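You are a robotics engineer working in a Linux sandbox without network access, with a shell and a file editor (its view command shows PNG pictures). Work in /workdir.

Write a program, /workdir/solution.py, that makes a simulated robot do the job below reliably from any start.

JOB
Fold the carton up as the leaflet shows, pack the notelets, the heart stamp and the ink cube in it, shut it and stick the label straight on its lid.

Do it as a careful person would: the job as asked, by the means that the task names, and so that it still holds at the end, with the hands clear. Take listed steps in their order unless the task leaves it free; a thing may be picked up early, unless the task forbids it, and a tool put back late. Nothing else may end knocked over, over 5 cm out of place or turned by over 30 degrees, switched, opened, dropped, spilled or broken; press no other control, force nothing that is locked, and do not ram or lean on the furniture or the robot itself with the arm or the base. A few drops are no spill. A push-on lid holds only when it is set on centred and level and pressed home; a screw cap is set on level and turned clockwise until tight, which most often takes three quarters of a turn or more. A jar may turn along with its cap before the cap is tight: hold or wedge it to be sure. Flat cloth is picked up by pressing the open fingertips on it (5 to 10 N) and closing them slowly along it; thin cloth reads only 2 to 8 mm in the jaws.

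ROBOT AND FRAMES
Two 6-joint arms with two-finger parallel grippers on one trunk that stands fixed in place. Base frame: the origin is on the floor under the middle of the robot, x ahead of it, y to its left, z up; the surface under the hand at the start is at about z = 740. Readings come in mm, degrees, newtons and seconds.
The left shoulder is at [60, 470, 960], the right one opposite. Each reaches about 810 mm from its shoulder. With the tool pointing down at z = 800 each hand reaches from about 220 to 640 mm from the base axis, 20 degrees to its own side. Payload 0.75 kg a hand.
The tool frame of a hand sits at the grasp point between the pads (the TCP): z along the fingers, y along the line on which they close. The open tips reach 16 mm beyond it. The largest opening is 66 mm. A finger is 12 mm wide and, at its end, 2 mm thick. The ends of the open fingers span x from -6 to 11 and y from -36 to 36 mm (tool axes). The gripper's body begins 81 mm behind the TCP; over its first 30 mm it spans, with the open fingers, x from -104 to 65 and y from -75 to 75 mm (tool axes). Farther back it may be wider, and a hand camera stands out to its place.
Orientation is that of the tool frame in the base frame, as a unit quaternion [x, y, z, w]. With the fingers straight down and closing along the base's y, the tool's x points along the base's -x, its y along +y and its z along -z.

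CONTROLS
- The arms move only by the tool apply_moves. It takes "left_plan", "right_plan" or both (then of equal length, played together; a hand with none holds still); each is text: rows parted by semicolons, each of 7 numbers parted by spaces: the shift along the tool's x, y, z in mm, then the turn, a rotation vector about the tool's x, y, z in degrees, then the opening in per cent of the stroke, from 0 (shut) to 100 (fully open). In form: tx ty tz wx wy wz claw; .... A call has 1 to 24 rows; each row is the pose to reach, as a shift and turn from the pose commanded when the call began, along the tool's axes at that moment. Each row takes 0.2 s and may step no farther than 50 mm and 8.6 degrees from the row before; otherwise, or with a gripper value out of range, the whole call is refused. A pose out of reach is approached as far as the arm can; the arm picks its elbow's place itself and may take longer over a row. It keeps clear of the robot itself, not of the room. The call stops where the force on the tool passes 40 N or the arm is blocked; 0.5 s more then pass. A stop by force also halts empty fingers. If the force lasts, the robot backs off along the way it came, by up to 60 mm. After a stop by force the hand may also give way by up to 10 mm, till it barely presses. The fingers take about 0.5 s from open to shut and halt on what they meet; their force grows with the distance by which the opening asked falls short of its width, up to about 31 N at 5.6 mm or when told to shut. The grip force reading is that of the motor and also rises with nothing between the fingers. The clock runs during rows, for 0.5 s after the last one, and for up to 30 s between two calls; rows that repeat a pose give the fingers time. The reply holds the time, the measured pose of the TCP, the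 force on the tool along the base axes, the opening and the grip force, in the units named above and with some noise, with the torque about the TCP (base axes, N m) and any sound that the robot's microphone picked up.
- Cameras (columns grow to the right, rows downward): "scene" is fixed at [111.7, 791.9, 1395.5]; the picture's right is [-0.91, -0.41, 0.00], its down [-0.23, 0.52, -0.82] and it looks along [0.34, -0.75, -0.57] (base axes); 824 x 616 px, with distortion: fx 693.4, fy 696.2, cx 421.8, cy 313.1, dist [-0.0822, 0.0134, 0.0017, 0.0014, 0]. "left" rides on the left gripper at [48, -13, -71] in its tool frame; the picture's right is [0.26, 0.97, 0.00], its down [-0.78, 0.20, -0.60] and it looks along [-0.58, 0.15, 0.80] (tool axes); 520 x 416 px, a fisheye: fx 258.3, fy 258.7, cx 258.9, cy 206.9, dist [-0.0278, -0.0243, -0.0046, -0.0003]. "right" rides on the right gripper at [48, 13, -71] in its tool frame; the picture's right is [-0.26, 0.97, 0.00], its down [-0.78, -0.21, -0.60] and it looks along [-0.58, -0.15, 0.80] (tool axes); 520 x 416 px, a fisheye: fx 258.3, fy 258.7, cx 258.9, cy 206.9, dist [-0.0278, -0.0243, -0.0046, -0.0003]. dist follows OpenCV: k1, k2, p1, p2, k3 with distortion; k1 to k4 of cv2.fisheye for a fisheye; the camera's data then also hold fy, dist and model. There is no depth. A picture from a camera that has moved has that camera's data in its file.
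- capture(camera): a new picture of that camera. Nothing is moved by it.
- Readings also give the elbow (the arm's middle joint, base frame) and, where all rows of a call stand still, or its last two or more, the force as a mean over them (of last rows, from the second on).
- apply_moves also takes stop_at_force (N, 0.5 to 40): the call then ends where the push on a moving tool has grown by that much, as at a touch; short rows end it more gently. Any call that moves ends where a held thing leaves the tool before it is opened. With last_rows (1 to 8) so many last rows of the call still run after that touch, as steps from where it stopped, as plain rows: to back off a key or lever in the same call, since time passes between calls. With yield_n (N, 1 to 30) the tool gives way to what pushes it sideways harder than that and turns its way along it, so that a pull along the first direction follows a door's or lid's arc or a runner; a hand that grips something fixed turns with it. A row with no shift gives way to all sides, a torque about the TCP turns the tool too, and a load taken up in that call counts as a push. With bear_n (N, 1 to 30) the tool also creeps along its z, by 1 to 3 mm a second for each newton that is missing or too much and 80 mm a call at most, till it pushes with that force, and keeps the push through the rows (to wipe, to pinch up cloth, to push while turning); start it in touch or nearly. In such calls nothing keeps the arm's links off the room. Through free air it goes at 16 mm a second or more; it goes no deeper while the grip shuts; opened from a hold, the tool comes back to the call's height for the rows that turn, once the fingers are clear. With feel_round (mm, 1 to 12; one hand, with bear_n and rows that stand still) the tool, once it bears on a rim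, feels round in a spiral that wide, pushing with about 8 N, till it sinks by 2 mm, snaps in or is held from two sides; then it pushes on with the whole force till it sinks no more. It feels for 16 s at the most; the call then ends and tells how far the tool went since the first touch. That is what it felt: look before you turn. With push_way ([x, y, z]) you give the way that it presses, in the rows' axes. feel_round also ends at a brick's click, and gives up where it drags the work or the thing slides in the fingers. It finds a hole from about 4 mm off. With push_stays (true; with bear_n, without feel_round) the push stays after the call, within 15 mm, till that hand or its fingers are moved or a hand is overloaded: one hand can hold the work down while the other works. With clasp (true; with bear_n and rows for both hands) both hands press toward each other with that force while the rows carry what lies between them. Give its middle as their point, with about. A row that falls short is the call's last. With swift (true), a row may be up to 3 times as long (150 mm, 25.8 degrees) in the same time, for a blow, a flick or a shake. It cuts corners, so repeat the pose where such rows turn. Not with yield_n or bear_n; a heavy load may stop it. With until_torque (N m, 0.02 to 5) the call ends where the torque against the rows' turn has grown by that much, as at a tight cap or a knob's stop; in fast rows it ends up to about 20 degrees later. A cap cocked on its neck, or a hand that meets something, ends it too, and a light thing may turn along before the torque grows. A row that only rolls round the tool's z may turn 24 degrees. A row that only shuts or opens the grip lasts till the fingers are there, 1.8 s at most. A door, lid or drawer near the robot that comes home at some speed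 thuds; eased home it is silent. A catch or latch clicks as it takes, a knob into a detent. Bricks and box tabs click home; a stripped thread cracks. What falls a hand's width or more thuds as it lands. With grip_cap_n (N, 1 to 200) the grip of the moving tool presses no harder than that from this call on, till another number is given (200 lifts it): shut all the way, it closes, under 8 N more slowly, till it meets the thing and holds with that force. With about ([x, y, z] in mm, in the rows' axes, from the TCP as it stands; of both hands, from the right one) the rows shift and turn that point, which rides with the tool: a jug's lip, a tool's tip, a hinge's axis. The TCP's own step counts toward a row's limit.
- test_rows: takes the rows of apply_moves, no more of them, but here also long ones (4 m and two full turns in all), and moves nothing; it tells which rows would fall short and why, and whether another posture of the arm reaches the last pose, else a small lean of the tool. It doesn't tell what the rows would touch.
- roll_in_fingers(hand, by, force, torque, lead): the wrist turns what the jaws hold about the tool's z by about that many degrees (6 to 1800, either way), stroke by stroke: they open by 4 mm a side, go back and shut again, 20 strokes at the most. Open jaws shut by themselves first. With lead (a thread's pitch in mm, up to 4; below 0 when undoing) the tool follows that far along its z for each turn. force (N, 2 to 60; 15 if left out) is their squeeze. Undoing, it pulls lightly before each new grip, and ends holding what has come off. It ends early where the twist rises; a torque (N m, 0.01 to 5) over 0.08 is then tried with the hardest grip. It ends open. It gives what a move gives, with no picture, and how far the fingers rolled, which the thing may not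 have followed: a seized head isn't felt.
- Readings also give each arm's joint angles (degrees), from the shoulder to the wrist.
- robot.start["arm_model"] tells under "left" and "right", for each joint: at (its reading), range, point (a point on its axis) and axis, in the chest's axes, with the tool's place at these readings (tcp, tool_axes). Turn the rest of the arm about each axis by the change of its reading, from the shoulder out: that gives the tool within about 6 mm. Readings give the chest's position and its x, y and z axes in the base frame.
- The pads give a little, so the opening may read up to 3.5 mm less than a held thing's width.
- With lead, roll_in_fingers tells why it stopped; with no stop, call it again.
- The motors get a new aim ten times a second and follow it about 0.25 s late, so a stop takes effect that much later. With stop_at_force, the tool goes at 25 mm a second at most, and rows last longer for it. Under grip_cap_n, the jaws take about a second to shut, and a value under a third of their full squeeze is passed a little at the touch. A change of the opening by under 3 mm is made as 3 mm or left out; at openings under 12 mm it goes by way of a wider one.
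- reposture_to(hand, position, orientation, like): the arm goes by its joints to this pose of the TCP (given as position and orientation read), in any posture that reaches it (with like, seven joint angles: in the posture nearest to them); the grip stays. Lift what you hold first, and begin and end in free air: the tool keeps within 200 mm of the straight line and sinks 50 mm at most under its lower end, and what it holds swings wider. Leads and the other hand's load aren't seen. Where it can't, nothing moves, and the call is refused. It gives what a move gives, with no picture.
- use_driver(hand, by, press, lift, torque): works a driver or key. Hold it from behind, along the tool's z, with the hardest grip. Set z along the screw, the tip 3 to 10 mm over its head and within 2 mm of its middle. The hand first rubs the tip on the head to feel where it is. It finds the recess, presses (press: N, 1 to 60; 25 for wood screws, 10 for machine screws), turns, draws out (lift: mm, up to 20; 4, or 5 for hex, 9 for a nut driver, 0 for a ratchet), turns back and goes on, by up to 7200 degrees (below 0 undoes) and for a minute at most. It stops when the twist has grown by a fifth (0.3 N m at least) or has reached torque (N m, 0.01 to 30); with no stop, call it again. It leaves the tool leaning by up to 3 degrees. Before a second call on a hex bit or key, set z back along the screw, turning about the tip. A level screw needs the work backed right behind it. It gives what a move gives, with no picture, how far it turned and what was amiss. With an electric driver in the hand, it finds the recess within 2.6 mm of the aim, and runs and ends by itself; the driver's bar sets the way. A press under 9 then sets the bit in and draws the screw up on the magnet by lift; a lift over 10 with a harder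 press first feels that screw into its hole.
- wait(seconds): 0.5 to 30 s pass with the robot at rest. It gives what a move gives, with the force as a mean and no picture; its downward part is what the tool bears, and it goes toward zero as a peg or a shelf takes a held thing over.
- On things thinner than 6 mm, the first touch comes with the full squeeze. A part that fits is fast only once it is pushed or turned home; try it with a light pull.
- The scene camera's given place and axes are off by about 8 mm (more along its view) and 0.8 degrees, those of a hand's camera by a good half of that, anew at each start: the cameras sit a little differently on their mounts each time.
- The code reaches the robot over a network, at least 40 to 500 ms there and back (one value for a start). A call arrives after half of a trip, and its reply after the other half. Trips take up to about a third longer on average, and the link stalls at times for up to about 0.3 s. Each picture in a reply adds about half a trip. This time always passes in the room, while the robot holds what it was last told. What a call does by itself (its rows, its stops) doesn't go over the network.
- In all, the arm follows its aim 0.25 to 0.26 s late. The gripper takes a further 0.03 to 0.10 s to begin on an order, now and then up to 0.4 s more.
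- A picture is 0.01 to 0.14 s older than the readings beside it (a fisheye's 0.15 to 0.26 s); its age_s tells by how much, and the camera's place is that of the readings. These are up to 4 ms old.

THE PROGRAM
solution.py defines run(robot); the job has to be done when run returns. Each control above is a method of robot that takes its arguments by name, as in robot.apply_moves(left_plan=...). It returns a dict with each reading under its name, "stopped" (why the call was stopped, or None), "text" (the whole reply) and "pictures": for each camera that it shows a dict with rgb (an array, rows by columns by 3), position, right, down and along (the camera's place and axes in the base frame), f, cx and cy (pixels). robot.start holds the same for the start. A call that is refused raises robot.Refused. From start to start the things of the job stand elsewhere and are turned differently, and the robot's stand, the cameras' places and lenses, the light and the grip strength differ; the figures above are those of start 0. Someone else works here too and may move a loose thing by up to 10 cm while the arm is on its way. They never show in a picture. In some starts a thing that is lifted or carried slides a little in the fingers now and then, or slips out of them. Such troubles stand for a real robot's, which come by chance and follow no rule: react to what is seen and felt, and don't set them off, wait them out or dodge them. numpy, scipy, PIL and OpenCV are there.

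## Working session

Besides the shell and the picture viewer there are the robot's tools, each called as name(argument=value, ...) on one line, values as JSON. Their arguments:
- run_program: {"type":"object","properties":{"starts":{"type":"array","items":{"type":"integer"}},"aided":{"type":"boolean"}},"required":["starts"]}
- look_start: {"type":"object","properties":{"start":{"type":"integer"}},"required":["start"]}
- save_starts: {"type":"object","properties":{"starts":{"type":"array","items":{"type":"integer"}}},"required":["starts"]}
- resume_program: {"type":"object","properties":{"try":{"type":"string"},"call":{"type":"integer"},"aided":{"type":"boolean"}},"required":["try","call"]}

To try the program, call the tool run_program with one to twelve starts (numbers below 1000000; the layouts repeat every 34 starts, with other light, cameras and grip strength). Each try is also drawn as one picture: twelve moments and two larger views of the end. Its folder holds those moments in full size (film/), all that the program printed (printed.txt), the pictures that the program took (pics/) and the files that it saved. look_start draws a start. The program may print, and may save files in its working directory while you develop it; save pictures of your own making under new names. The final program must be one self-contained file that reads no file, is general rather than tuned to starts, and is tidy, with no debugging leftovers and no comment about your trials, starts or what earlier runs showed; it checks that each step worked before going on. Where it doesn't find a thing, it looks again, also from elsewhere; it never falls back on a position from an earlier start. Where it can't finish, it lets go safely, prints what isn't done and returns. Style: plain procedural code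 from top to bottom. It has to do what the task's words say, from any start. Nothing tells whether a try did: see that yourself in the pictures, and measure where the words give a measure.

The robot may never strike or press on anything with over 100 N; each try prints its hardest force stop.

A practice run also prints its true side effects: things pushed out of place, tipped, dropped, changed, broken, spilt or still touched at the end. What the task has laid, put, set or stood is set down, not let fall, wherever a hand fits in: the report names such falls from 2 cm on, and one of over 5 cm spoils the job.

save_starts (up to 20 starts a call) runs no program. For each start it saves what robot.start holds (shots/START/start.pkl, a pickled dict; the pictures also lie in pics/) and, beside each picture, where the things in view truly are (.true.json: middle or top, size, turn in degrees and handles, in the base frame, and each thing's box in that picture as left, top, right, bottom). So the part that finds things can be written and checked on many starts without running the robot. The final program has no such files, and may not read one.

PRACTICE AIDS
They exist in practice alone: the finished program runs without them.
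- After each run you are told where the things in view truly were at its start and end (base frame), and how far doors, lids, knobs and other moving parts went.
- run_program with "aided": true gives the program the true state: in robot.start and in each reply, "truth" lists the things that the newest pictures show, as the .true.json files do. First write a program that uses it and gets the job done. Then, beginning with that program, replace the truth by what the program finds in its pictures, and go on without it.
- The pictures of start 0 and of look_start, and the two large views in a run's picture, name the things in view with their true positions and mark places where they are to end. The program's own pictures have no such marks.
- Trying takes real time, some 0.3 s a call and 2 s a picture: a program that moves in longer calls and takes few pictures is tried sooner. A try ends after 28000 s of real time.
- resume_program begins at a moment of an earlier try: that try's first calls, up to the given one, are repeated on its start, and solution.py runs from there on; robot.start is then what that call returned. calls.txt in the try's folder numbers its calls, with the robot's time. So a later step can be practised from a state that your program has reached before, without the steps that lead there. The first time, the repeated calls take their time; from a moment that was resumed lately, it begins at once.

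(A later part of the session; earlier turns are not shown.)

```bash
cd /workdir/f; sed -n 400,445p g.py; cat c.py
```

```text
    go(h, back(pose, 0, 25), pose, step=15)
    settle(h, 1.5, 2)
    go(h, opened(pose, 0), rest=4, grip_cap_n=20)
    if not -5 < opening(h) - SIZE[name][0] < 3:
        raise Failed('the %s is not well between the fingers' % name)
    S['load'][h] = name, style, pose
    del S['things'][name]
    go(h, back(pose, 0, 40)[:2], step=15, rest=0)


def still_held(h, name):
    if opening(h) < SIZE[name][0] - 8 or S['reply'][h + '_grip_force'] < 5:
        del S['load'][h]
        raise Failed('the %s has slipped out of the fingers' % name)


def pack(name, h='right'):
    release()
    visit(OTHER[h], parked(OTHER[h]))
    if h not in S['load']:
        take(h, name)
    still_held(h, name)
    style, size = S['load'][h][1], SIZE[name]
    carry(h, lambda: put_path(name, style))
    still_held(h, name)
    pose = put_pose(name, style)
    go(h, back(pose, 62)[:2])
    settle(h, 1, 3)
    pose = (pose[0] - slid(h, name, style),) + pose[1:]
    go(h, back(pose, 50)[:2], pose[:2], step=12)
    still_held(h, name)
    go(h, pose, rest=2, grip_cap_n=200)
    del S['load'][h]
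    go(h, back(pose, 65), step=15, rest=0)
    middle = at(*slot_of(name), 0, np.eye(3), point=np.zeros(3))[0][:2]
    spot, likeness = find_top(look(h), 'packed ' + name, TABLE + CARD + size[2], middle - 45, middle + 45)
    if likeness < 0.6 or np.linalg.norm(spot[:2] - middle) > 15:
        raise Failed('the %s does not lie in its place in the carton' % name)
    S['packed'].append(name)


def slid(h, name, style):
    """How far the thing in the fingers sits to the side of where it was gripped."""
    p, R = now(h)
    top = p + R @ PADS + [0, 0, SIZE[name][2] - 12]
    spot, likeness = find_top(look(h), name, top[2], top[:2] - 40, top[:2] + 40)


# ---------------------------------------------------------------- cameras

WOOD = np.array([118, 102, 80])   # the table's colour, which tells a camera's tint


def given_pose(pic):
    return np.array(pic['position'], float), Rot.from_matrix(np.transpose([pic['right'], pic['down'], pic['along']])).as_matrix()


def project(pic, points, pose=None):
    """Pixels of base-frame points in a hand camera's fisheye picture."""
    c, R = pose or pic['pose']
    X, k = (points - c) @ R, pic['dist']
    r = np.hypot(X[..., 0], X[..., 1]) + 1e-9
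    t = np.minimum(np.arctan2(r, X[..., 2]), 1.35)
    s = t * (1 + t ** 2 * (k[0] + t ** 2 * (k[1] + t ** 2 * (k[2] + t ** 2 * k[3])))) / r
    return np.stack([pic['f'] * X[..., 0] * s + pic['cx'], pic['fy'] * X[..., 1] * s + pic['cy']], -1)


def on_level(pic, pixels, z):
    """The points at height z that these pixels show."""
    d = (np.asarray(pixels, float) - [pic['cx'], pic['cy']]) / [pic['f'], pic['fy']]
    r, k = np.linalg.norm(d, axis=-1, keepdims=True) + 1e-9, pic['dist']
    angles = np.linspace(0, 1.35, 200)
    t = np.interp(r, angles * np.polyval([k[3], k[2], k[1], k[0], 1], angles ** 2), angles)
    c, R = pic['pose']
    rays = np.concatenate([d / r * np.sin(t), np.cos(t)], -1) @ R.T
    return c + rays * (z - c[2]) / np.minimum(rays[..., 2:], -0.05)


def sample(image, pixels, outside=0):
    pixels = pixels.astype('float32')
    return cv2.remap(image, pixels[..., 0], pixels[..., 1], cv2.INTER_LINEAR, borderValue=outside)


def camera_pose(h, q, offset=None, mount=None):
    p, R = forward(h, q + (S['offset'][h] if offset is None else offset))
    c, Rc = mount or S['mount'][h]
    return p + R @ c, R @ Rc


def look(h):
    """A picture from a hand, once it has come to rest."""
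    wait(0.5)
    pic = dict(S['robot'].capture(camera=h)['pictures'][h], hand=h)
    c, Rc = given_pose(pic)
    c0, R0 = S['given mount'][h]
    R = Rc @ R0.T
    pic['q'] = inverse(h, c - R @ c0, R, S['joints'][h])[0]
    pic['pose'] = camera_pose(h, pic['q'])
    pic['hands'] = np.vstack([body(k, read_joints(k), opening(k) / 0.66) for k in HANDS])
    return shade(pic)


def shade(pic):
    """Add to a picture its colours without the tint, how pink and light it is, where it shows card, and where the hands hide the view."""
    r, g, b = cv2.split(cv2.GaussianBlur(pic['rgb'].astype('float32'), (0, 0), 0.7))
    total = r + g + b + 30
    pic['pink'], pic['light'] = (b + 0.35 * r - 1.35 * g) / total, np.log(total)
    wood = (g - b > 0.03 * total) & (total > 220)
    level, bright = (np.median(pic['pink'][wood]), np.median(total[wood])) if wood.sum() > 2000 else (-0.05, 450)
    tint = S['tint'].setdefault(pic['hand'], np.median(pic['rgb'][wood], 0) / WOOD if wood.any() else np.ones(3))
    pic['balanced'] = np.float32(pic['rgb'] * tint.mean() / tint)
    near = np.zeros(total.shape, 'uint8')
    X = (pic['hands'][:, :3] - pic['pose'][0]) @ pic['pose'][1]
    for pixel, point, radius in zip(project(pic, pic['hands'][:, :3]), X, pic['hands'][:, 3]):
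        if point[2] > 0.3 * np.linalg.norm(point):
            cv2.circle(near, tuple(pixel.astype(int).tolist()), int(pic['f'] * (radius + 7) / np.linalg.norm(point)), 1, -1)
    dark = (total < 0.58 * bright) & ((near > 0) & (r - g < 0.13 * total) | (r - np.minimum(g, b) < 0.05 * total)) | (total < 0.17 * bright)
    dark = cv2.morphologyEx(cv2.medianBlur(dark.astype('uint8'), 5), cv2.MORPH_OPEN, np.ones((5, 5)))
    pic['hidden'] = cv2.dilate(dark, np.ones((3, 3))).astype('float32')
    pic['fingers'] = pic['hidden'] * near
    pic['card'] = ((pic['pink'] > level + 0.055) & (r - g > np.where(r > 248, 8, 0.025 * total))).astype('float32')
    pic['small'] = [cv2.resize(m, None, fx=0.25, fy=0.25, interpolation=cv2.INTER_AREA) for m in (pic['card'] * (1 - pic['hidden']), 1 - pic['hidden'])]
    return pic


# ---------------------------------------------------------------- following the carton in pictures

def line_points(corners, step):
    """Points along the sides of an outline, and the way that each side runs."""
    points, ways = [], []
    corners = np.array(corners, float)
    for a, b in zip(corners, np.roll(corners, -1, 0)):
        length = np.linalg.norm(b - a)
        n = int(round(length / step))
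        points += [a + t * (b - a) for t in (np.arange(n) + 0.5) / max(n, 1)]
        ways += [(b - a) / length] * n
    return np.array(points), np.array(ways)


def edge_table():
    """For points on all edges of the flat blank: the place, the edge's way, the panel, and whether it is that panel's crease."""
    rows = []
    for i, name in enumerate(NAMES):
        for point, way in zip(*line_points(PANELS[name][3], 5)):
            creases = [n for n in NAMES[1:] if name in (n, PANELS[n][0]) and abs((point - PANELS[n][1]) @ PANELS[n][2]) < 0.1
                       and cv2.pointPolygonTest(np.float32(PANELS[n][3]), tuple(point), True) > -0.1]
            if creases in ([], [name]):
                rows.append([*point, CARD / 2, *way, 0, i, len(creases)])
    rows = np.array(rows)
    return rows[:, :3], rows[:, 3:6], rows[:, 6].astype(int), rows[:, 7] > 0


def panel_map():
    """The number of the panel, from 1, at each half millimetre of the flat blank."""
    image = np.zeros((1000, 1000), 'uint8')
    for i, name in enumerate(NAMES):
        cv2.fillPoly(image, [np.round(2 * np.array(PANELS[name][3]) + 500).astype('int32')], i + 1)
    return image


def carried_by(hinge, name):
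    return name is not None and (name == hinge or carried_by(hinge, PANELS[name][0]))


NAMES = list(PANELS)
EDGE_POINT, EDGE_WAY, EDGE_PANEL, EDGE_CREASE = edge_table()
PANEL_MAP = panel_map()
CARRIES = np.array([[carried_by(hinge, name) for name in NAMES] for hinge in NAMES])
RINGS = [np.array([(*(a + t * (b - a)), CARD / 2) for a, b in zip(c, np.roll(c, -1, 0)) for t in np.arange(0, 1, 30 / (np.linalg.norm(b - a) + 1))])
         for c in (np.array(panel[3], float) for panel in PANELS.values())]


def placed(place, angles):
    """The turns and shifts that take each panel from the flat blank to the base frame."""
    origin, M = frame(place)
    turns, shifts = zip(*map(fold(angles).get, NAMES))
    return M @ np.array(turns), np.array(shifts) @ M.T + origin


def cast(eye, points, turns, shifts):
    """For the rays from the eye through the points: how far before each point a panel is met (-inf if none is)."""
    start = np.einsum('pi,pij->pj', eye - shifts, turns)[:, None]
    ways = (points - eye) @ turns
    t = (CARD / 2 - start[..., 2]) / (ways[..., 2] + 1e-9)
    spot = np.clip(2 * (start[..., :2] + t[..., None] * ways[..., :2]) + 500.5, 0, 999).astype(int)
    met = (PANEL_MAP[spot[..., 1], spot[..., 0]] == np.arange(1, len(NAMES) + 1)[:, None]) & (t > 0)
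    return np.where(met, 1 - t, -np.inf).max(0) * np.linalg.norm(points - eye, axis=1)


def find_edges(pic, place, angles, reach, panels, rim_only=False):
    """Search across each visible edge of these panels: its number, point, pixel, normal, the edge found (pixels off) and its strength."""
    turns, shifts = placed(place, angles)
    bent = np.array([abs(angles.get(name, 0)) > 30 for name in NAMES])
    index = np.flatnonzero(panels[EDGE_PANEL] & (bent[EDGE_PANEL] | ~EDGE_CREASE))
    eye, panel = pic['pose'][0], EDGE_PANEL[index]
    points = np.einsum('nij,nj->ni', turns[panel], EDGE_POINT[index]) + shifts[panel]
    ways = np.einsum('nij,nj->ni', turns[panel], EDGE_WAY[index])
    across = np.cross(points - eye, ways)
    slant = np.linalg.norm(across, axis=1, keepdims=True)
    across *= 3 / slant
    seen = (cast(eye, points, turns, shifts) < 2) & (slant[:, 0] > 0.3 * np.linalg.norm(points - eye, axis=1))
    side = np.isfinite(cast(eye, points - across, turns, shifts)) * 1.0 - np.isfinite(cast(eye, points + across, turns, shifts))
    pixels = project(pic, points)
    normals = (project(pic, points + ways) - pixels)[:, ::-1] * [1, -1]
    normals *= np.sign(((project(pic, points + across) - pixels) * normals).sum(1, keepdims=True)) / (np.linalg.norm(normals, axis=1, keepdims=True) + 1e-9)
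    s = np.arange(-reach - 3, reach + 3.1, 0.5)
    line = pixels[:, None] + s[:, None] * normals[:, None]
    hidden = cv2.dilate(sample(pic['hidden'], line, 1), np.ones((1, 11)))[:, 6:-6] > 0.2
    fall, step = [cv2.filter2D(sample(pic[key], line), -1, np.r_[np.ones(4), 0, -np.ones(4)][None] / 4)[:, 6:-6] for key in ('pink', 'light')]
    within = cv2.blur(sample(pic['card'], line), (13, 1))[:, 6:-6] > 0.6
    strength = np.where(side[:, None] != 0, side[:, None] * fall / 0.05, within * abs(step) / 0.14) * ~hidden
    best = (np.tanh(strength / 2) * (1 - 0.4 * (s[6:-6] / reach) ** 2)).argmax(1)
    before, peak, after = [strength[np.arange(len(best)), np.clip(best + k, 0, len(s) - 13)] for k in (-1, 0, 1)]
    off = s[6:-6][best] + 0.5 * np.clip((after - before) / (2 * abs(2 * peak - before - after) + 1e-6), -1, 1)
    keep = seen & ~hidden[:, hidden.shape[1] // 2] & ((side != 0) | (not rim_only))
    return [v[keep] for v in (index, points, pixels, normals, off, np.clip(peak, 0, 1))]


def overlap(pic, place, angles):
    """How well the carton's outline covers the card in a picture, from 0 to 1."""
    card, valid = pic['small']
    drawn, printed = np.zeros((2,) + card.shape, 'uint8')
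    for name, ring, R, t in zip(NAMES, RINGS, *placed(place, angles)):
        corners = [np.round(4 * project(pic, ring @ R.T + t) - 6).astype('int32')]
        cv2.fillPoly(drawn, corners, 1, shift=4)
        if name == 'lid' and (pic['pose'][0] - t) @ R[:, 2] < 0:
            cv2.fillPoly(printed, corners, 1, shift=4)
    card, valid = card * (1 - printed), valid * (1 - printed)
    both = (drawn * card).sum()
    return both / ((drawn * valid).sum() + card.sum() - both + 1)


def search_place(pic, angles, near=None):
    """Find the carton anywhere in a picture; returns its place and how well it fits."""
    count, labels, stats, _ = cv2.connectedComponentsWithStats((pic['small'][0] > 0.5).astype('uint8'))
    if count < 2:
        return None, 0
    spots = on_level(pic, np.argwhere(labels == 1 + stats[1:, 4].argmax())[:, ::-1] * 4 + 1.5, TABLE + 10)[:, :2]
    middle = np.vstack([SKIN[name] @ R.T + t for name, R, t in zip(NAMES, *placed((0, 0, 0), angles))]).mean(0)
    yaws = np.arange(-180, 180, 30) if near is None else near[2] + np.arange(-50, 51, 25)
    guesses = [np.r_[np.median(spots, 0) - (rot('z', yaw) @ middle)[:2], yaw] for yaw in yaws]
    guesses += [] if near is None else [near]
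    fits = [minimize(lambda x: -overlap(pic, x, angles), g, method='Nelder-Mead',
                     options=dict(initial_simplex=g + np.vstack([np.zeros(3), np.diag([25, 25, 10])]), xatol=1.5, fatol=1, maxfev=70)) for g in guesses]
    best = min(fits, key=lambda fit: fit.fun)
    return best.x, -best.fun


def fit_carton(pics, place, angles, panels, reaches, loose=()):
    """Move the place and the hinges' angles until the edges of these panels lie on those in the pictures."""
    x0 = np.r_[place, [angles.get(name, 0.0) for name in NAMES[1:]]]
    x = x0.copy()
    doubt = np.r_[20, 20, 10, [10 if name in loose else 2 if abs(angles.get(name, 0)) > 3 else 0.7 for name in NAMES[1:]]]
    for reach in reaches:
        angles = dict(zip(NAMES[1:], x[3:]))
        turns, shifts = placed(x[:3], angles)
        pivots = np.array([R @ [*PANELS[name][1], CARD / 2] + t for name, R, t in zip(NAMES, turns, shifts)])
        spins = np.array([R @ [PANELS[name][2][1], -PANELS[name][2][0], 0] for name, R in zip(NAMES, turns)])
        spins[0] = 0, 0, 1
        found = []
        for pic in pics:
            index, points, pixels, normals, off, strength = find_edges(pic, x[:3], angles, reach, panels)
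            slope = np.stack([((project(pic, points + d) - pixels) * normals).sum(1) for d in np.eye(3)], 1)
            turn = (np.cross(spins[:, None], points - pivots[:, None]) * slope).sum(2) * CARRIES[:, EDGE_PANEL[index]]
            found.append(np.c_[slope[:, :2], np.radians(turn.T), off, strength])
        found = np.vstack(found)
        J, off, strength = found[:, :-2], found[:, -2], found[:, -1]
        move = np.zeros(len(x))
        for _ in range(5):
            weight = 0.25 * (strength > 0.4) * strength / (1 + ((off - J @ move) / max(1, reach / 3)) ** 2)
            move = np.linalg.solve(J.T * weight @ J + np.diag(doubt ** -2.0), J.T * weight @ off + (x0 - x) / doubt ** 2)
        x += move
    good = (strength > 0.5) & (abs(off) < 2)
    return x[:3], dict(zip(NAMES[1:], x[3:])), good.sum() / max(len(good), 60)


def scan_hinge(pics, place, angles, hinge, low, high):
    """The angle of one hinge, within limits, at which its panels fit the pictures best."""
    def merit(angle):
        trial = {**angles, hinge: angle}
        edges = sum((find_edges(pic, place, trial, 1.5, CARRIES[NAMES.index(hinge)])[5] - 0.7).sum() for pic in pics)
        return edges + 150 * sum(overlap(pic, place, trial) for pic in pics) - abs(angle - angles.get(hinge, 0)) / 15
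    return max(np.arange(low, high + 1, 2.5), key=merit)


def track(pics, place, angles, open_hinges):
    """The carton's place and angles from pictures; open_hinges gives limits for the angles that are not known well."""
    firm = ~CARRIES[[NAMES.index(name) for name in open_hinges]].any(0)
    place, angles, _ = fit_carton(pics, place, angles, firm, (12, 8, 4))
    for name, (low, high) in open_hinges.items():
        angles[name] = scan_hinge(pics, place, angles, name, low, high)
    return fit_carton(pics, place, angles, np.ones(len(NAMES), bool), (7, 5, 3, 3), open_hinges)


def fit_rim(pic, place):
    """Fit the camera's pose to the flat blank's rim and keep the edges found with the picture; True if it fits."""
    origin, M = frame(place)
    for reach in (20, 14, 8, 4, 3):
        _, points, pixels, normals, off, strength = find_edges(pic, place, {}, reach, np.ones(len(NAMES), bool), rim_only=True)
        points, pixels, normals = [v[strength > 0.6] for v in (points + [0, 0, 0.45], pixels + off[:, None] * normals, normals)]
        if len(points) < 70:
            return False
        c, R = pic['pose']

        def misses(x):
            return np.r_[((project(pic, points, (c + x[:3], from_vec(x[3:] / 2) @ R)) - pixels) * normals).sum(1), x * reach * 0.01]
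        fit = least_squares(misses, np.zeros(6), loss='cauchy', f_scale=max(0.5, reach / 5))
        pic['pose'] = c + fit.x[:3], from_vec(fit.x[3:] / 2) @ R
    pic['rim'] = ((points - origin) @ M, pixels, normals)
    return np.median(abs(fit.fun[:-6])) < 0.7 and overlap(pic, place, {}) > 0.5


def calibrate(groups):
    """Fit the joints' offsets and the cameras' mounts to groups (place, pictures) of the flat blank; returns the last place and the misfit."""
    def unpack(x, h):
        c, R = S['given mount'][h]
        x = x[12 * HANDS.index(h):]
        return x[:6], (c + x[6:9], from_vec(x[9:12]) @ R)

    def misses(x):
        out = [x[:24] * np.tile([0.5] * 6 + [0.25] * 3 + [2.0] * 3, 2)]
        for place, (_, pics) in zip(x[24:].reshape(-1, 3), groups):
            origin, M = frame(place)
            for pic in pics:
                local, pixels, normals = pic['rim']
                pose = camera_pose(pic['hand'], pic['q'], *unpack(x, pic['hand']))
                out.append(0.5 * ((project(pic, local @ M.T + origin, pose) - pixels) * normals).sum(1))
        return out
    x = least_squares(lambda x: np.concatenate(misses(x)), np.concatenate([np.zeros(24)] + [place for place, _ in groups]), loss='soft_l1').x
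    for h in HANDS:
        S['offset'][h], S['mount'][h] = unpack(x, h)
    return x[-3:], max(2 * np.median(abs(pixels)) for pixels in misses(x)[1:])
```

```bash
cd /workdir/f; cat lg; cat dbg.py; cat t27.py; ls /workdir; ls /workdir/runs 2>/dev/null | tail -30
```

```text
#!/bin/bash
# lg RUN FROM TO : compact log
awk -v a=$2 -v b=$3 '{n=$1; gsub(/[^0-9]/,"",n)} $1 ~ /^[0-9]+$/ {cur=$1+0} cur>=a && cur<=b' /workdir/runs/$1/log.txt | sed "s/[][']//g" | sed -E 's/ (rt|ri|ro|rfe|rbe|lfe|lbe|lt|lo|fr|ba|lw|rw)=(8[3-9]|9[0-5])//g; s/  +/ /g' | grep -v "look, look\|NOTE [0-9]* stopped in" | cut -c1-220


# ---------------------------------------------------------------- development aids
import pickle, os, sys, time
np.set_printoptions(precision=1, suppress=True, linewidth=220)
HIGH = 100; MOCK = False; RESUME = None; STOP = 99; TRUE = {}; LOG = []; QUIET = False
def short(n): return ''.join(w[0] for w in n.split()) if ' ' in n else n[:2]
def long_name(n): return n[7:].replace(' wall top',' top').replace(' lid wing',' wing').replace(' wall','').replace(' flap','')
def true_place(truth):
    T={t['name']:t for t in truth or []}
    K={'carton':(0,0),'carton front wall':(0,-46),'carton back wall':(0,46),'carton left outer wall':(-75.7,0),'carton right outer wall':(75.7,0)}
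    N=[n for n in T if n in K]
    if 'carton' not in T and len(N)<2: return None
    if 'carton' in T and len(N)<3: return np.r_[T['carton']['centre'][:2],T['carton']['yaw']]
    A=np.array([K[n] for n in N],float);B=np.array([T[n].get('pivot',T[n]['centre'])[:2] for n in N])
    a=(A-A.mean(0))@[1,1j];b=(B-B.mean(0))@[1,1j];yaw=np.angle((b*a.conj()).sum())
    if 'carton' in T: yaw=np.radians(T['carton']['yaw']+np.clip((np.degrees(yaw)-T['carton']['yaw']+180)%360-180,-.5,.5))
    c=B.mean(0)@[1,1j]-np.exp(1j*yaw)*(A.mean(0)@[1,1j])
    return np.array([c.real,c.imag,np.degrees(yaw)])
class Spy:
    def __init__(s,robot): s.r=robot;s.start=robot.start;s.Refused=robot.Refused;s.n=0;s.truth=robot.start.get('truth');s.t=0
    def __getattr__(s,name):
        f=getattr(s.r,name)
        def g(**kw):
            r=f(**kw);s.n+=1;s.truth=r.get('truth');s.t=r.get('time',s.t)
            TRUE.update({t['name']:t for t in s.truth or []})
            if not MOCK and 'left_position' in r and S.get('offset'):
                old=S['reply'];S['reply']=r;o,M=frame(S['place'])
                say('   %d %s %s'%(s.n,[fr.f_code.co_name for fr in frames()][::-1][-3:],' '.join('%s%s e%s w%.1f g%.0f f%s'%(h[0],local(h),M.T@(now(h)[0]+now(h)[1]@TIP-aim(h)[0]-aim(h)[1]@TIP),opening(h),r[h+'_grip_force'],np.array(r[h+'_ft_force']).round()) for h in HANDS if local(h)[2]<HIGH))+' '+' '.join('%s=%.0f'%(short(long_name(t['name'])),t['now']) for t in s.truth or [] if 'now' in t and t['name'].startswith('carton') and abs(t['now'])>3),False);S['reply']=old
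            for k in r:
                if not k.startswith(('left_','right_','chest','left joints','right joints')) and k not in('text','time','truth','pictures','taken','stops so far') and r[k]: say('   NOTE %d %s %s'%(s.n,k,str(r[k])[:150]),k!='heard' or r[k]!='click')
            return r
        return g
def frames():
    f=sys._getframe(2)
    while f:
        if f.f_code.co_name not in('g','send','follow','wrapped','<module>','insist','run','_run','<lambda>') and f.f_globals is globals(): yield f
        f=f.f_back
_print=print
def say(text,loud=True):
    if loud and (MOCK or text.startswith(('Trouble','end','Not done','The '))): _print(text[:110])
    if loud and not MOCK:
        with open('loud.txt','a') as f: f.write(text+'\n')
    if not MOCK:
        with open('log.txt','a') as f: f.write(text+'\n')
TROUBLES=[0,3]
def print(*a):
    say(' '.join(map(str,a)))
    if a[0]=='Trouble:' and not MOCK:
        TROUBLES[0]+=1
        if TROUBLES[0]>=TROUBLES[1]: raise SystemExit
_track,_observe,_insist,_run,_spot_thing,_calibrate,_best_place,_drag,_look,_label_in_hand,_slid,_find_top=track,observe,insist,run,spot_thing,calibrate,best_place,drag,look,label_in_hand,slid,find_top
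LAST={}
def track(pics,place,angles,unsure):
    fit=_track(pics,place,angles,unsure);LAST['q']=fit[2]
    pickle.dump(dict(pic={k:v for k,v in pics[0].items() if k not in('rgb','balanced','pink','light','card','hidden','small','fingers')},place=place,angles=angles,unsure=unsure,fit=fit,truth=S['robot'].truth),open('trk_%d.pkl'%S['robot'].n,'wb'))
    return fit
def look(h):
    pic=_look(h);pic['n']=S['robot'].n;return pic
def observe(h,*a):
    if MOCK:
        view=a[0] if a else parked
        if len(a)>1 and a[1] and not visit(h,a[1](h)): print('Trouble: no second view')
        if view: visit(h,view(h))
        look(h);return 0
    try: return _observe(h,*a)
    finally:
        t=S['robot'].truth or [];p=true_place(t);T={long_name(x['name']):x['now'] for x in t if 'now' in x and x['name'].startswith('carton')}
        bad={k for k in T if k in S['angles'] and abs(T[k]-S['angles'][k])>7}
        e=None if p is None else S['place']-p
        say(' [%d] %s q%.2f %s e%s %s'%(S['robot'].n,h[0],LAST.get('q',0),S['place'].round().astype(int),e,' '.join('%s %.0f/%.0f'%(short(k),S['angles'][k],T.get(k,np.nan)) for k in NAMES if k in S['unsure'] or k in bad)),not QUIET or LAST.get('q',0)<.7 or bool(bad&set(S['unsure'])))
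def spot_thing(pic,name,*a):
    ok=_spot_thing(pic,name,*a)
    if ok and name in TRUE: say('   spot %s %.2f e%s'%(name,LAST['like'],(S['things'][name][0]-TRUE[name]['centre'])),bool(a))
    elif not ok: say('   no %s %.2f [%d]'%(name,LAST['like'],pic['n']),bool(a))
    return ok
def find_top(pic,name,z,low,high):
    if MOCK: return np.r_[(np.array(low)+high)/2,z,S['place'][2]],.9
    r=_find_top(pic,name,z,low,high);LAST['like']=r[1];say('   top %s %s %.2f [%d] true %s'%(name,r[0],r[1],pic['n'],{k:TRUE[name].get(k) for k in('centre','yaw','tilt')} if name in TRUE else ''),False)
    pickle.dump(dict(pic={k:v for k,v in pic.items() if k not in('rgb','balanced','pink','light','card','hidden','small','fingers')},args=(name,z,low,high),r=r),open('top_%d_%s.pkl'%(pic['n'],name[:3]),'wb'));return r
def calibrate(groups):
    r=_calibrate(groups);p=true_place(list(TRUE.values()))
    print('   cal',[len(g[1]) for g in groups],'misfit %.1f'%r[1],r[0],'e',None if p is None else r[0]-p);return r
def best_place(*a):
    r=_best_place(*a);LAST.setdefault('costs',[]).append(r[0]);return r
def drag(goal,way):
    print('   drag',S['place'].round(),'->',goal.round(),' '.join(h[0]+':'+f.__name__[3:] for h,f in way.items()),'cost %.0f'%min(LAST['costs']));LAST['costs']=[];_drag(goal,way)
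def label_in_hand(h,style):
    r=_label_in_hand(h,style) if not MOCK else (style,0,57);print('   in hand',style,r,'%.2f'%LAST.get('like',0));return r
def slid(h,name,style):
    r=_slid(h,name,style);print('   slid',style,r,'%.2f'%LAST.get('like',0));return r
COUNT=[0]
def insist(step,*a):
    k=COUNT[0];COUNT[0]+=1;R=S['robot']
    if RESUME and k<RESUME[1]: return
    if k>=STOP: raise SystemExit
    if not MOCK: pickle.dump(dict({key:v for key,v in S.items() if key not in('robot','reply','holds')},n=R.n,holds={h:f.__name__ for h,f in S['holds'].items()},reply={key:v for key,v in S['reply'].items() if key!='pictures'}),open('mark_%d.pkl'%k,'wb'))
    t0=time.process_time();LAST['costs']=[];n0=R.n;TROUBLES[0]=0
    if not MOCK: print('#%d'%k,step.__name__,*a,'call',R.n,'t %.0f'%R.t)
    _insist(step,*a)
    if MOCK: print('#%d'%k,step.__name__,*a,'t %.0f'%R.t,'cpu %.0f'%(time.process_time()-t0),'cost %.0f'%min(LAST['costs'][-2:] or [0]),list(S['holds']))
_begin=begin
def begin(robot):
    _begin(robot) if not RESUME else S.update(robot=robot)
    if RESUME:
        st=pickle.load(open('/workdir/runs/%s/mark_%d.pkl'%RESUME,'rb'));robot.n=st.pop('n');S.update(st);S.setdefault('tint',{})
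        if 'hold' in st: S['holds']=dict([st['hold']] if st['hold'] else [])
        S['holds']={h:globals()[f] for h,f in S['holds'].items()}
def run(robot):
    if MOCK: exec(open('/workdir/f/fake.py').read(),globals())
    try: _run(Spy(robot))
    except SystemExit: pass
    if not MOCK: print('end call',S['robot'].n,'t %.0f'%S['robot'].t)
_width_for=width_for
def width_for(h,t):
    r=_width_for(h,t);say('   width for %d: %.1f now %.1f'%(t,r,opening(h)),False);return r
exec(open("t19.py").read().rsplit("if __name__",1)[0])
import re
def loadtrk(f):
    d=pickle.load(open(f,'rb'));d['pic'].setdefault('n',int(f.split('_')[-1][:-4]));S['tint']={};pickle.dump(d,open('/tmp/x.pkl','wb'))
    pic=d['pic'];run=f.rsplit('/',1)[0];best=None
    for g in sorted(glob.glob(run+'/pics/*_%s.json'%pic['hand'])):
        e=np.linalg.norm(np.array(json.load(open(g))['position'])-pic['position'])+abs(int(g.split('/')[-1].split('_')[0])-pic['n']*1.07)*1e-3
        if best is None or e<best[0]: best=(e,g)
    pic['rgb']=np.array(Image.open(best[1][:-4]+'png').convert('RGB'));d['file']=best[1];shade(pic);return d
if __name__=='__main__':
  for n,w in [(166,'right wing'),(171,'left wing'),(164,'right wing'),(165,'right wing')]:
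    r=f'/workdir/runs/079_start{n}';L=open(r+'/log.txt').read();C={int(k):int(c) for k,c in re.findall(r'#(\d+) .* call (\d+)',L)};out=[]
    for f in sorted(glob.glob(r+'/trk_*.pkl'),key=lambda f:int(f.split('_')[-1][:-4])):
        k=int(f.split('_')[-1][:-4])
        if C[13+(w[0]=='l')]+20<k<C[19]+110:
            d=loadtrk(f);place,A,q=d['fit']
            for _ in range(4): place,A,q=fit_carton([d['pic']],place,A,np.ones(len(NAMES),bool),(6,4,3),[w])
            out.append('#%d:%d%s %.0f'%(max(s for s in C if C[s]<k),k,d['pic']['hand'][0],A[w]))
    print(n,w,'  '.join(out))
dev
f
pics
runs
shots
solution.py
start0
077_start116
077_start117
077_start120
077_start121
077_start122
077_start124
078_start136
078_start137
078_start138
078_start142
078_start146
078_start147
078_start148
078_start149
078_start152
078_start153
078_start157
078_start159
079_start160
079_start161
079_start162
079_start163
079_start164
079_start165
079_start166
079_start167
079_start168
079_start169
079_start170
079_start171
```

```bash
cd /workdir/runs; for n in 166 171 164 168; do echo == $n; grep -E "^#(1[1-9]|2)" 079_start$n/log.txt | tr '\n' ';'; echo; done; cd ../f; ./lg 079_start166 560 665
```

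```text
== 166
#2 raise_wall front call 119 t 239;#11 roll_side left call 503 t 972;#12 roll_side right call 525 t 1009;#13 fold_flap right wing call 556 t 1068;#14 fold_flap left wing call 602 t 1166;#15 fold_flap tuck call 632 t 1235;#16 pack notelets call 670 t 1314;#17 pack_cube call 696 t 1364;#18 pack_cube call 718 t 1409;#19 shut_lid call 743 t 1459;
== 171
#2 raise_wall front call 100 t 174;#11 roll_side left call 376 t 650;#12 roll_side right call 398 t 680;#13 fold_flap right wing call 432 t 733;#14 fold_flap left wing call 465 t 798;#15 fold_flap tuck call 495 t 857;#16 pack notelets call 532 t 921;#17 pack_cube call 558 t 963;#18 pack_cube call 598 t 1026;#19 shut_lid call 623 t 1066;
== 164
#2 raise_wall front call 97 t 190;#11 roll_side left call 392 t 747;#12 roll_side right call 411 t 776;#13 fold_flap right wing call 445 t 835;#14 fold_flap left wing call 477 t 905;#15 fold_flap tuck call 522 t 995;#16 pack notelets call 560 t 1071;#17 pack_cube call 587 t 1119;#18 pack_cube call 614 t 1168;#19 shut_lid call 639 t 1214;
== 168
#2 raise_wall front call 109 t 190;#11 roll_side left call 380 t 662;
 560 release, visit, travel r151.7 -30.8 131.5 e 0.2 -0.5 1.4 w65.6 g0 f 4. 4. -2. 
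 561 drag, touch, travel r 72.1 -22.2 104.9 e-0.8 -1.6 0.1 w39.8 g0 f-4. -9. 1. 
 563 l q0.84 373 26 -90 eNone 
 564 drag, touch, go r 72.4 -11.3 39.8 e-0.6 -1.3 -0.2 w39.8 g0 f-4. -8. 2. 
 565 drag, touch, go r70.9 -9.9 32.5 e-2.1 0.1 0.5 w39.8 g0 f-2. -3. 4. 
 566 drag, touch, go r70.7 -9.2 31.8 e-2.3 0.8 -0.2 w5.8 g21 f0. 2. 2. 
 567 drag, touch, press r70.6 -9.1 31.8 e-0. 0.1 0. w5.8 g21 f-0. 1. 1. 
 568 drag, stand_aside, travel r70.4 -9.1 31.9 e-0.2 0.1 0.1 w5.8 g20 f 0. 0. -0. 
 569 arrange, drag, drag r 88.5 -25.4 32.1 e-0.1 -0.3 0.2 w5.8 g21 f 4. 9. -3. 
 570 drag, release, press r70.5 -9.5 32.1 e 0.1 -0.1 -0. w5.8 g20 f-1. -1. -2. 
 571 drag, drag, release r104.9 -28.8 73.4 e-0.9 -0.1 0.6 w36.7 g0 f 4. 8. -4. 
 572 release, visit, travel 
 574 r q0.85 359 10 -89 eNone 
 575 prepare, touch, travel l-70.1 -23.2 104.9 e 2.8 -2.7 0. w40.1 g0 f-3. 6. 2. 
 577 r q0.86 358 10 -89 eNone 
 578 prepare, touch, go l-74.6 -11.8 38.8 e-1.6 -1.8 -1.2 w40.1 g0 f-2. 2. 2. 
 579 prepare, touch, go l-73.1 -10.8 31.8 e-0.1 -0.8 -0.2 w40.1 g0 f 1. -0. 3. 
 580 prepare, touch, go l-74.1 -10.4 30. e-1.1 -0.4 -2. w5.8 g20 f-1. 1. 2. 
 581 prepare, touch, press l-73.9 -10.4 30. e 0.2 -0. 0. w5.8 g20 f0. 0. 3. 
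 582 observe, visit, travel l-73.9 -10.4 30. e 0.2 -0.1 -0. w5.8 g20 f-1. -0. 2. r 80. -40.4 130.9 e 0.1 -0.6 0.8 w65.6 g0 f-5. -8. -1. 
 585 observe, visit, travel l-73.9 -10.5 30. e 0.2 -0.2 -0. w5.8 g20 f 0. -0. 3. 
 587 r q0.84 358 12 -89 eNone li -39/nan rw -2/nan
 588 fold_flap, clamp, travel l-72.4 -9.7 30. e 0.2 -0.3 -0. w5.8 g20 f-1. 0. 3. r134.3 109.9 118. e 2.2 1.7 -1.4 w37.7 g0 f-12. -4. 2. 
 589 fold_flap, clamp, go l-72.4 -9.7 30. e 0.2 -0.3 -0. w5.8 g20 f0. 0. 3. r97.2 83. 91.4 e 0.2 -1.2 -1.5 w37.7 g0 f3. 1. 4. 
 590 fold_flap, clamp, go l-72.5 -9.7 30. e 0.1 -0.3 -0. w5.8 g20 f 1. -0. 4. r97.3 82.4 88.7 e 0.3 -1.8 -4.1 w1.0 g30 f-5. -4. 3. 
 591 fold_flap, overbend l-72.1 -10.4 30. e 0.5 -0.9 -0. w5.8 g20 f 1. -1. 3. r 46.2 24.6 104.4 e 3.7 -8.4 -2.7 w1.7 g15 f -8. -13. -1. 
 592 fold_flap, overbend l-72. -10.5 30. e 0.6 -1. -0. w5.8 g20 f 1. -0. 2. r 41.1 30.6 103.7 e-1.4 -2.4 -3.4 w1.7 g15 f -9. -15. -2. 
 593 fold_flap, overbend, wait l-72.1 -10.6 29.9 e 0.5 -1.1 -0.1 w5.8 g20 f 1. -1. 3. r 40.5 31.3 103.7 e-2. -1.6 -3.4 w1.7 g15 f4. 8. 2. 
 594 fold_flap, overbend l-72.3 -10.5 29.9 e 0.3 -1. -0.1 w5.8 g20 f0. 0. 3. r 66.9 16.9 104.7 e-0.6 -2.2 -2.7 w1.4 g14 f 7. 11. -3. 
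 595 overbend, let_go, go l-72.3 -10.5 29.9 e 0.3 -1. -0.1 w5.8 g20 f 0. -0. 2. r 66.9 17.3 105.2 e-0.6 -1.8 -2.2 w20.1 g0 f 6. 12. -1. 
 596 overbend, let_go, go l-72.3 -10.5 29.9 e 0.3 -1. -0.1 w5.8 g20 f 0. -0. 4. 
 597 observe, visit, travel l-72.3 -10.5 29.9 e 0.3 -1. -0.1 w5.8 g20 f 0. -1. 2. r 80. -40.5 130.1 e 0. -0.6 -0. w66.0 g0 f 8. 8. -2. 
 600 observe, visit, travel l-72.3 -10.5 29.9 e 0.3 -1. -0.1 w5.8 g20 f 0. -0. 3. 
 602 r q0.85 357 11 -89 eNone li -18/nan rw 86/nan
#14 fold_flap left wing call 602 t 1166
 603 prepare, release, press l-72.8 -9.7 30. e-0. 0.1 0.1 w5.8 g20 f-0. 2. -2. 
 604 fold_flap, prepare, release l-106.4 -27.9 71.8 e1.4 0.6 0.9 w36.7 g0 f 3. -8. -4. 
 605 release, visit, travel 
 606 prepare, touch, travel r 72.7 -20.3 105.6 e-0.2 0.3 0.8 w40.1 g0 f-4. -8. 0. 
 608 l q0.83 357 12 -89 eNone 
 609 prepare, touch, go r 74. -10.8 40.1 e 1. -0.8 0.1 w40.1 g0 f-3. -6. 2. 
 610 prepare, touch, go r72.1 -9.2 32.6 e-0.9 0.8 0.6 w40.1 g0 f0. 1. 3. 
 611 prepare, touch, go r73.3 -9.6 31.1 e 0.3 0.4 -0.9 w5.8 g20 f-4. -7. 3. 
 612 prepare, touch, press r73.6 -9.5 31. e 0.3 0.1 -0.1 w5.8 g20 f2. 0. 4. 
 613 observe, visit, travel l-79.5 -39.8 130. e 0.4 0. -0.1 w65.6 g0 f-5. 7. -2. r74.1 -9.7 31.1 e 0.8 -0.1 0. w5.8 g20 f-1. -3. 3. 
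 616 observe, visit, travel r74. -9.7 31.1 e 0.7 -0.1 0. w5.8 g20 f-1. -3. 3. 
 618 l q0.87 358 10 -90 eNone li -18/nan lw 0/nan
 619 fold_flap, clamp, travel r72.7 -9.7 31.1 e 0.6 -0.2 0. w5.8 g20 f 0. -1. 3. 
 620 fold_flap, clamp, go l-97.4 65.2 103.5 e-0.4 -0.2 -0.1 w37.7 g0 f 2. -1. 2. r72.7 -9.7 31.1 e 0.6 -0.2 0. w5.8 g20 f-1. -2. 4. 
 621 fold_flap, clamp, go l-97.4 64.4 99.9 e-0.4 -1. -3.7 w0.7 g32 f-2. 1. 1. r72.7 -9.7 31.1 e 0.6 -0.2 0. w5.8 g20 f-0. -2. 4. 
 622 fold_flap, overbend l-41.2 29.6 104.4 e 1.3 -2.5 -2.6 w1.7 g15 f-7. 12. -2. r 71.4 -10.7 31.3 e-0.6 -1.2 0.2 w5.8 g20 f1. 1. 3. 
 623 fold_flap, overbend, wait l-41.1 30.1 104.3 e 1.4 -2. -2.7 w1.7 g15 f-4. 7. 1. r 71.3 -10.6 31.2 e-0.8 -1.1 0.1 w5.8 g21 f2. 3. 3. 
 624 fold_flap, overbend l-67.5 16.4 104.8 e 0. -1.8 -2.4 w1.4 g14 f 6. -10. -2. r 71.5 -10.4 31.1 e-0.5 -0.9 0. w5.8 g20 f1. 4. 4. 
 625 overbend, let_go, go l-67.7 16.7 105.1 e-0.2 -1.6 -2.1 w20.1 g0 f 4. -6. -3. r 71.6 -10.4 31.1 e-0.4 -0.9 0. w5.8 g20 f-0. 3. 3. 
 626 overbend, let_go, go r 71.6 -10.3 31.1 e-0.4 -0.9 0. w5.8 g20 f1. 3. 3. 
 627 observe, visit, travel l-79.7 -39.9 130.5 e 0.3 -0. 0.3 w66.0 g0 f 6. -9. -1. r 71.6 -10.3 31.1 e-0.4 -0.9 0. w5.8 g20 f1. 2. 4. 
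 630 observe, visit, travel r 71.8 -10.4 31.1 e-0.2 -1. 0. w5.8 g21 f0. 2. 3. 
 632 l q0.85 357 12 -90 eNone li -17/nan lw 86/nan
#15 fold_flap tuck call 632 t 1235
 drag 357. 12. -90. -> 356. 8. -70. r:wall cost 4
 633 drag, release, press r 72.7 -10.1 31.2 e-0.3 0.1 0.1 w5.8 g20 f 1. 2. -3. 
 634 drag, drag, release r107.2 -28.6 72.7 e-0.9 0.5 0.7 w36.7 g0 f 4. 8. -3. 
 635 release, visit, travel 
 636 drag, touch, travel r 38.4 -48.8 106.3 e 0. -2.8 0. w32.6 g0 f-5. -7. 1. 
 638 l q0.82 358 12 -90 eNone 
 639 drag, touch, go r 32.6 -47. 41.6 e 0.6 -1. 1.6 w32.6 g0 f-4. -4. 4. 
 640 drag, touch, go r 30.4 -45.3 36.5 e-1.6 0.7 4.5 w32.6 g1 f-0. -0. 7. 
 641 drag, touch, go r 31.7 -43.4 35. e-0.3 2.6 3. w2.7 g18 f-2. -3. 6. 
 642 drag, touch, press r 31.6 -43.3 35. e-0.1 0.2 -0. w2.4 g18 f 3. 5. -0. 
 643 drag, stand_aside, travel r 31.7 -43.4 35.1 e0. 0.1 0.1 w2.4 g18 f2. 3. 0. 
 644 arrange, drag, drag r 50.7 -31.7 33. e 1.7 0.4 -2.1 w0.7 g33 f-7. -8. 1. 
 645 drag, release, press r 32.7 -42.7 33.8 e-0.7 0.9 0.8 w0.7 g33 f 1. 2. -2. 
 646 drag, drag, release r 80.1 -41.8 77.5 e0.4 1.2 0.3 w35.7 g0 f 7. 8. -3. 
 647 release, visit, travel 
 649 r q0.76 361 5 -70 eNone 
 650 touch, visit, travel 
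 651 prepare, touch, travel r 72.7 -20.7 104.8 e-0.2 -0.2 0. w39.8 g0 f1. 2. 3. 
 653 l q0.80 359 6 -69 eNone 
 654 prepare, touch, go r 72.8 -11.5 40.9 e-0.2 -1.5 0.9 w39.8 g0 f-5. -6. 2. 
 655 prepare, touch, go r71.2 -9.3 34. e-1.8 0.7 2. w39.8 g0 f-2. -1. 3. 
 656 prepare, touch, go r 72.1 -10.2 31.6 e-0.9 -0.2 -0.4 w5.8 g20 f-4. -6. 3. 
 657 prepare, touch, press r 72.3 -10.2 31.5 e 0.2 -0. -0.1 w5.8 g20 f1. 1. 2. 
 659 l q0.80 359 7 -69 eNone li -0/nan tu 3/nan
 660 fold_flap, clamp, travel r 73.5 -10.1 31.5 e 0.2 -0. -0.1 w5.8 g20 f0. 0. 3. 
 661 fold_flap, clamp, go r 73.6 -10.1 31.5 e 0.3 -0.1 -0.1 w5.8 g20 f1. 0. 3. 
 662 fold_flap, clamp, go r 73.7 -10.1 31.4 e 0.4 -0.1 -0.2 w5.8 g20 f 0. -0. 4. 
 663 fold_flap, overbend l-26.7 118.1 93.6 e1.3 0.3 2.3 w1.0 g29 f 1. -0. 5. r 74. -10.2 31.4 e 0.7 -0.2 -0.2 w5.8 g21 f 0. -0. 4. 
 664 fold_flap, overbend, wait l-27.4 117.7 92.4 e 0.6 -0. 1.1 w1.0 g29 f1. 1. 4. r 74. -10.3 31.4 e 0.8 -0.3 -0.2 w5.8 g21 f-0. -0. 3. 
 665 fold_flap, overbend l-27.2 105. 132.7 e 0.8 -0.2 0.5 w1.0 g29 f 0. -1. 0. r 73.6 -10.5 31.4 e 0.3 -0.5 -0.2 w5.8 g20 f0. 0. 4. 
```

```bash
cd /workdir/runs; for r in 078_start* 079_start*; do echo "$r: $(awk '/^#13/{f=1} f && (/^#/ || /drag \[/ || /^Trouble/)' $r/log.txt | sed -E 's/^(#[0-9]+).*/\1/; s/.*\] ([lr]:[a-z_]+).*/\1/; s/Trouble.*/T/' | tr '\n' ' ')"; done
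```

```text
078_start136: #13 l:wall #14 #15 l:side #16 #17 #18 #19 T r:wall #20 #21 
078_start137: #13 #14 #15 r:wall #16 #17 #18 #19 l:side T #20 #21 
078_start138: #13 r:side #14 #15 #16 T #17 T l:wall l:wall T l:side r:side T r:side r:wall T r:wall T 
078_start142: #13 #14 #15 r:wall #16 #17 #18 #19 #20 #21 
078_start146: #13 l:side #14 l:side #15 T r:side #16 #17 #18 #19 l:wall #20 r:lid #21 
078_start147: #13 #14 l:wall #15 l:side #16 #17 #18 #19 r:wall #20 l:lid #21 
078_start148: #13 l:side #14 #15 #16 #17 #18 #19 l:wall #20 r:lid #21 
078_start149: #13 #14 r:wall #15 r:wall #16 #17 #18 #19 #20 l:lid #21 
078_start152: #13 r:side #14 #15 l:side #16 #17 #18 #19 r:wall T r:wall T r:wall #20 #21 
078_start153: #13 #14 #15 r:wall #16 #17 #18 #19 #20 #21 
078_start157: #13 #14 #15 r:wall #16 #17 #18 #19 T T l:side T T r:wall r:wall l:wall T 
078_start159: #13 #14 #15 r:wall #16 #17 #18 #19 T T l:side #20 #21 T T l:lid T l:lid T l:lid T 
079_start160: #13 r:side #14 #15 l:side #16 #17 #18 #19 #20 #21 
079_start161: #13 l:wall #14 l:wall #15 #16 #17 #18 #19 l:wall #20 r:lid #21 
079_start162: #13 #14 #15 l:side #16 #17 #18 #19 #20 #21 
079_start163: #13 r:side #14 #15 r:wall #16 #17 #18 #19 l:side #20 #21 
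079_start164: #13 #14 r:wall #15 r:wall #16 #17 #18 #19 T r:wall T r:wall T r:wall T r:wall T 
079_start165: #13 #14 #15 l:side #16 #17 #18 #19 l:side #20 #21 
079_start166: #13 r:side #14 #15 r:wall #16 #17 #18 #19 l:side T T T T T 
079_start167: #13 r:side #14 #15 l:side #16 #17 #18 #19 r:wall #20 #21 
079_start168: 
079_start169: #13 #14 l:wall #15 #16 #17 #18 #19 l:wall #20 r:lid #21 
079_start170: #13 #14 #15 l:side #16 #17 #18 #19 #20 #21 
079_start171: #13 #14 #15 l:wall #16 #17 T #18 #19 r:wall T r:wall T r:wall T r:wall T r:wall T 
```

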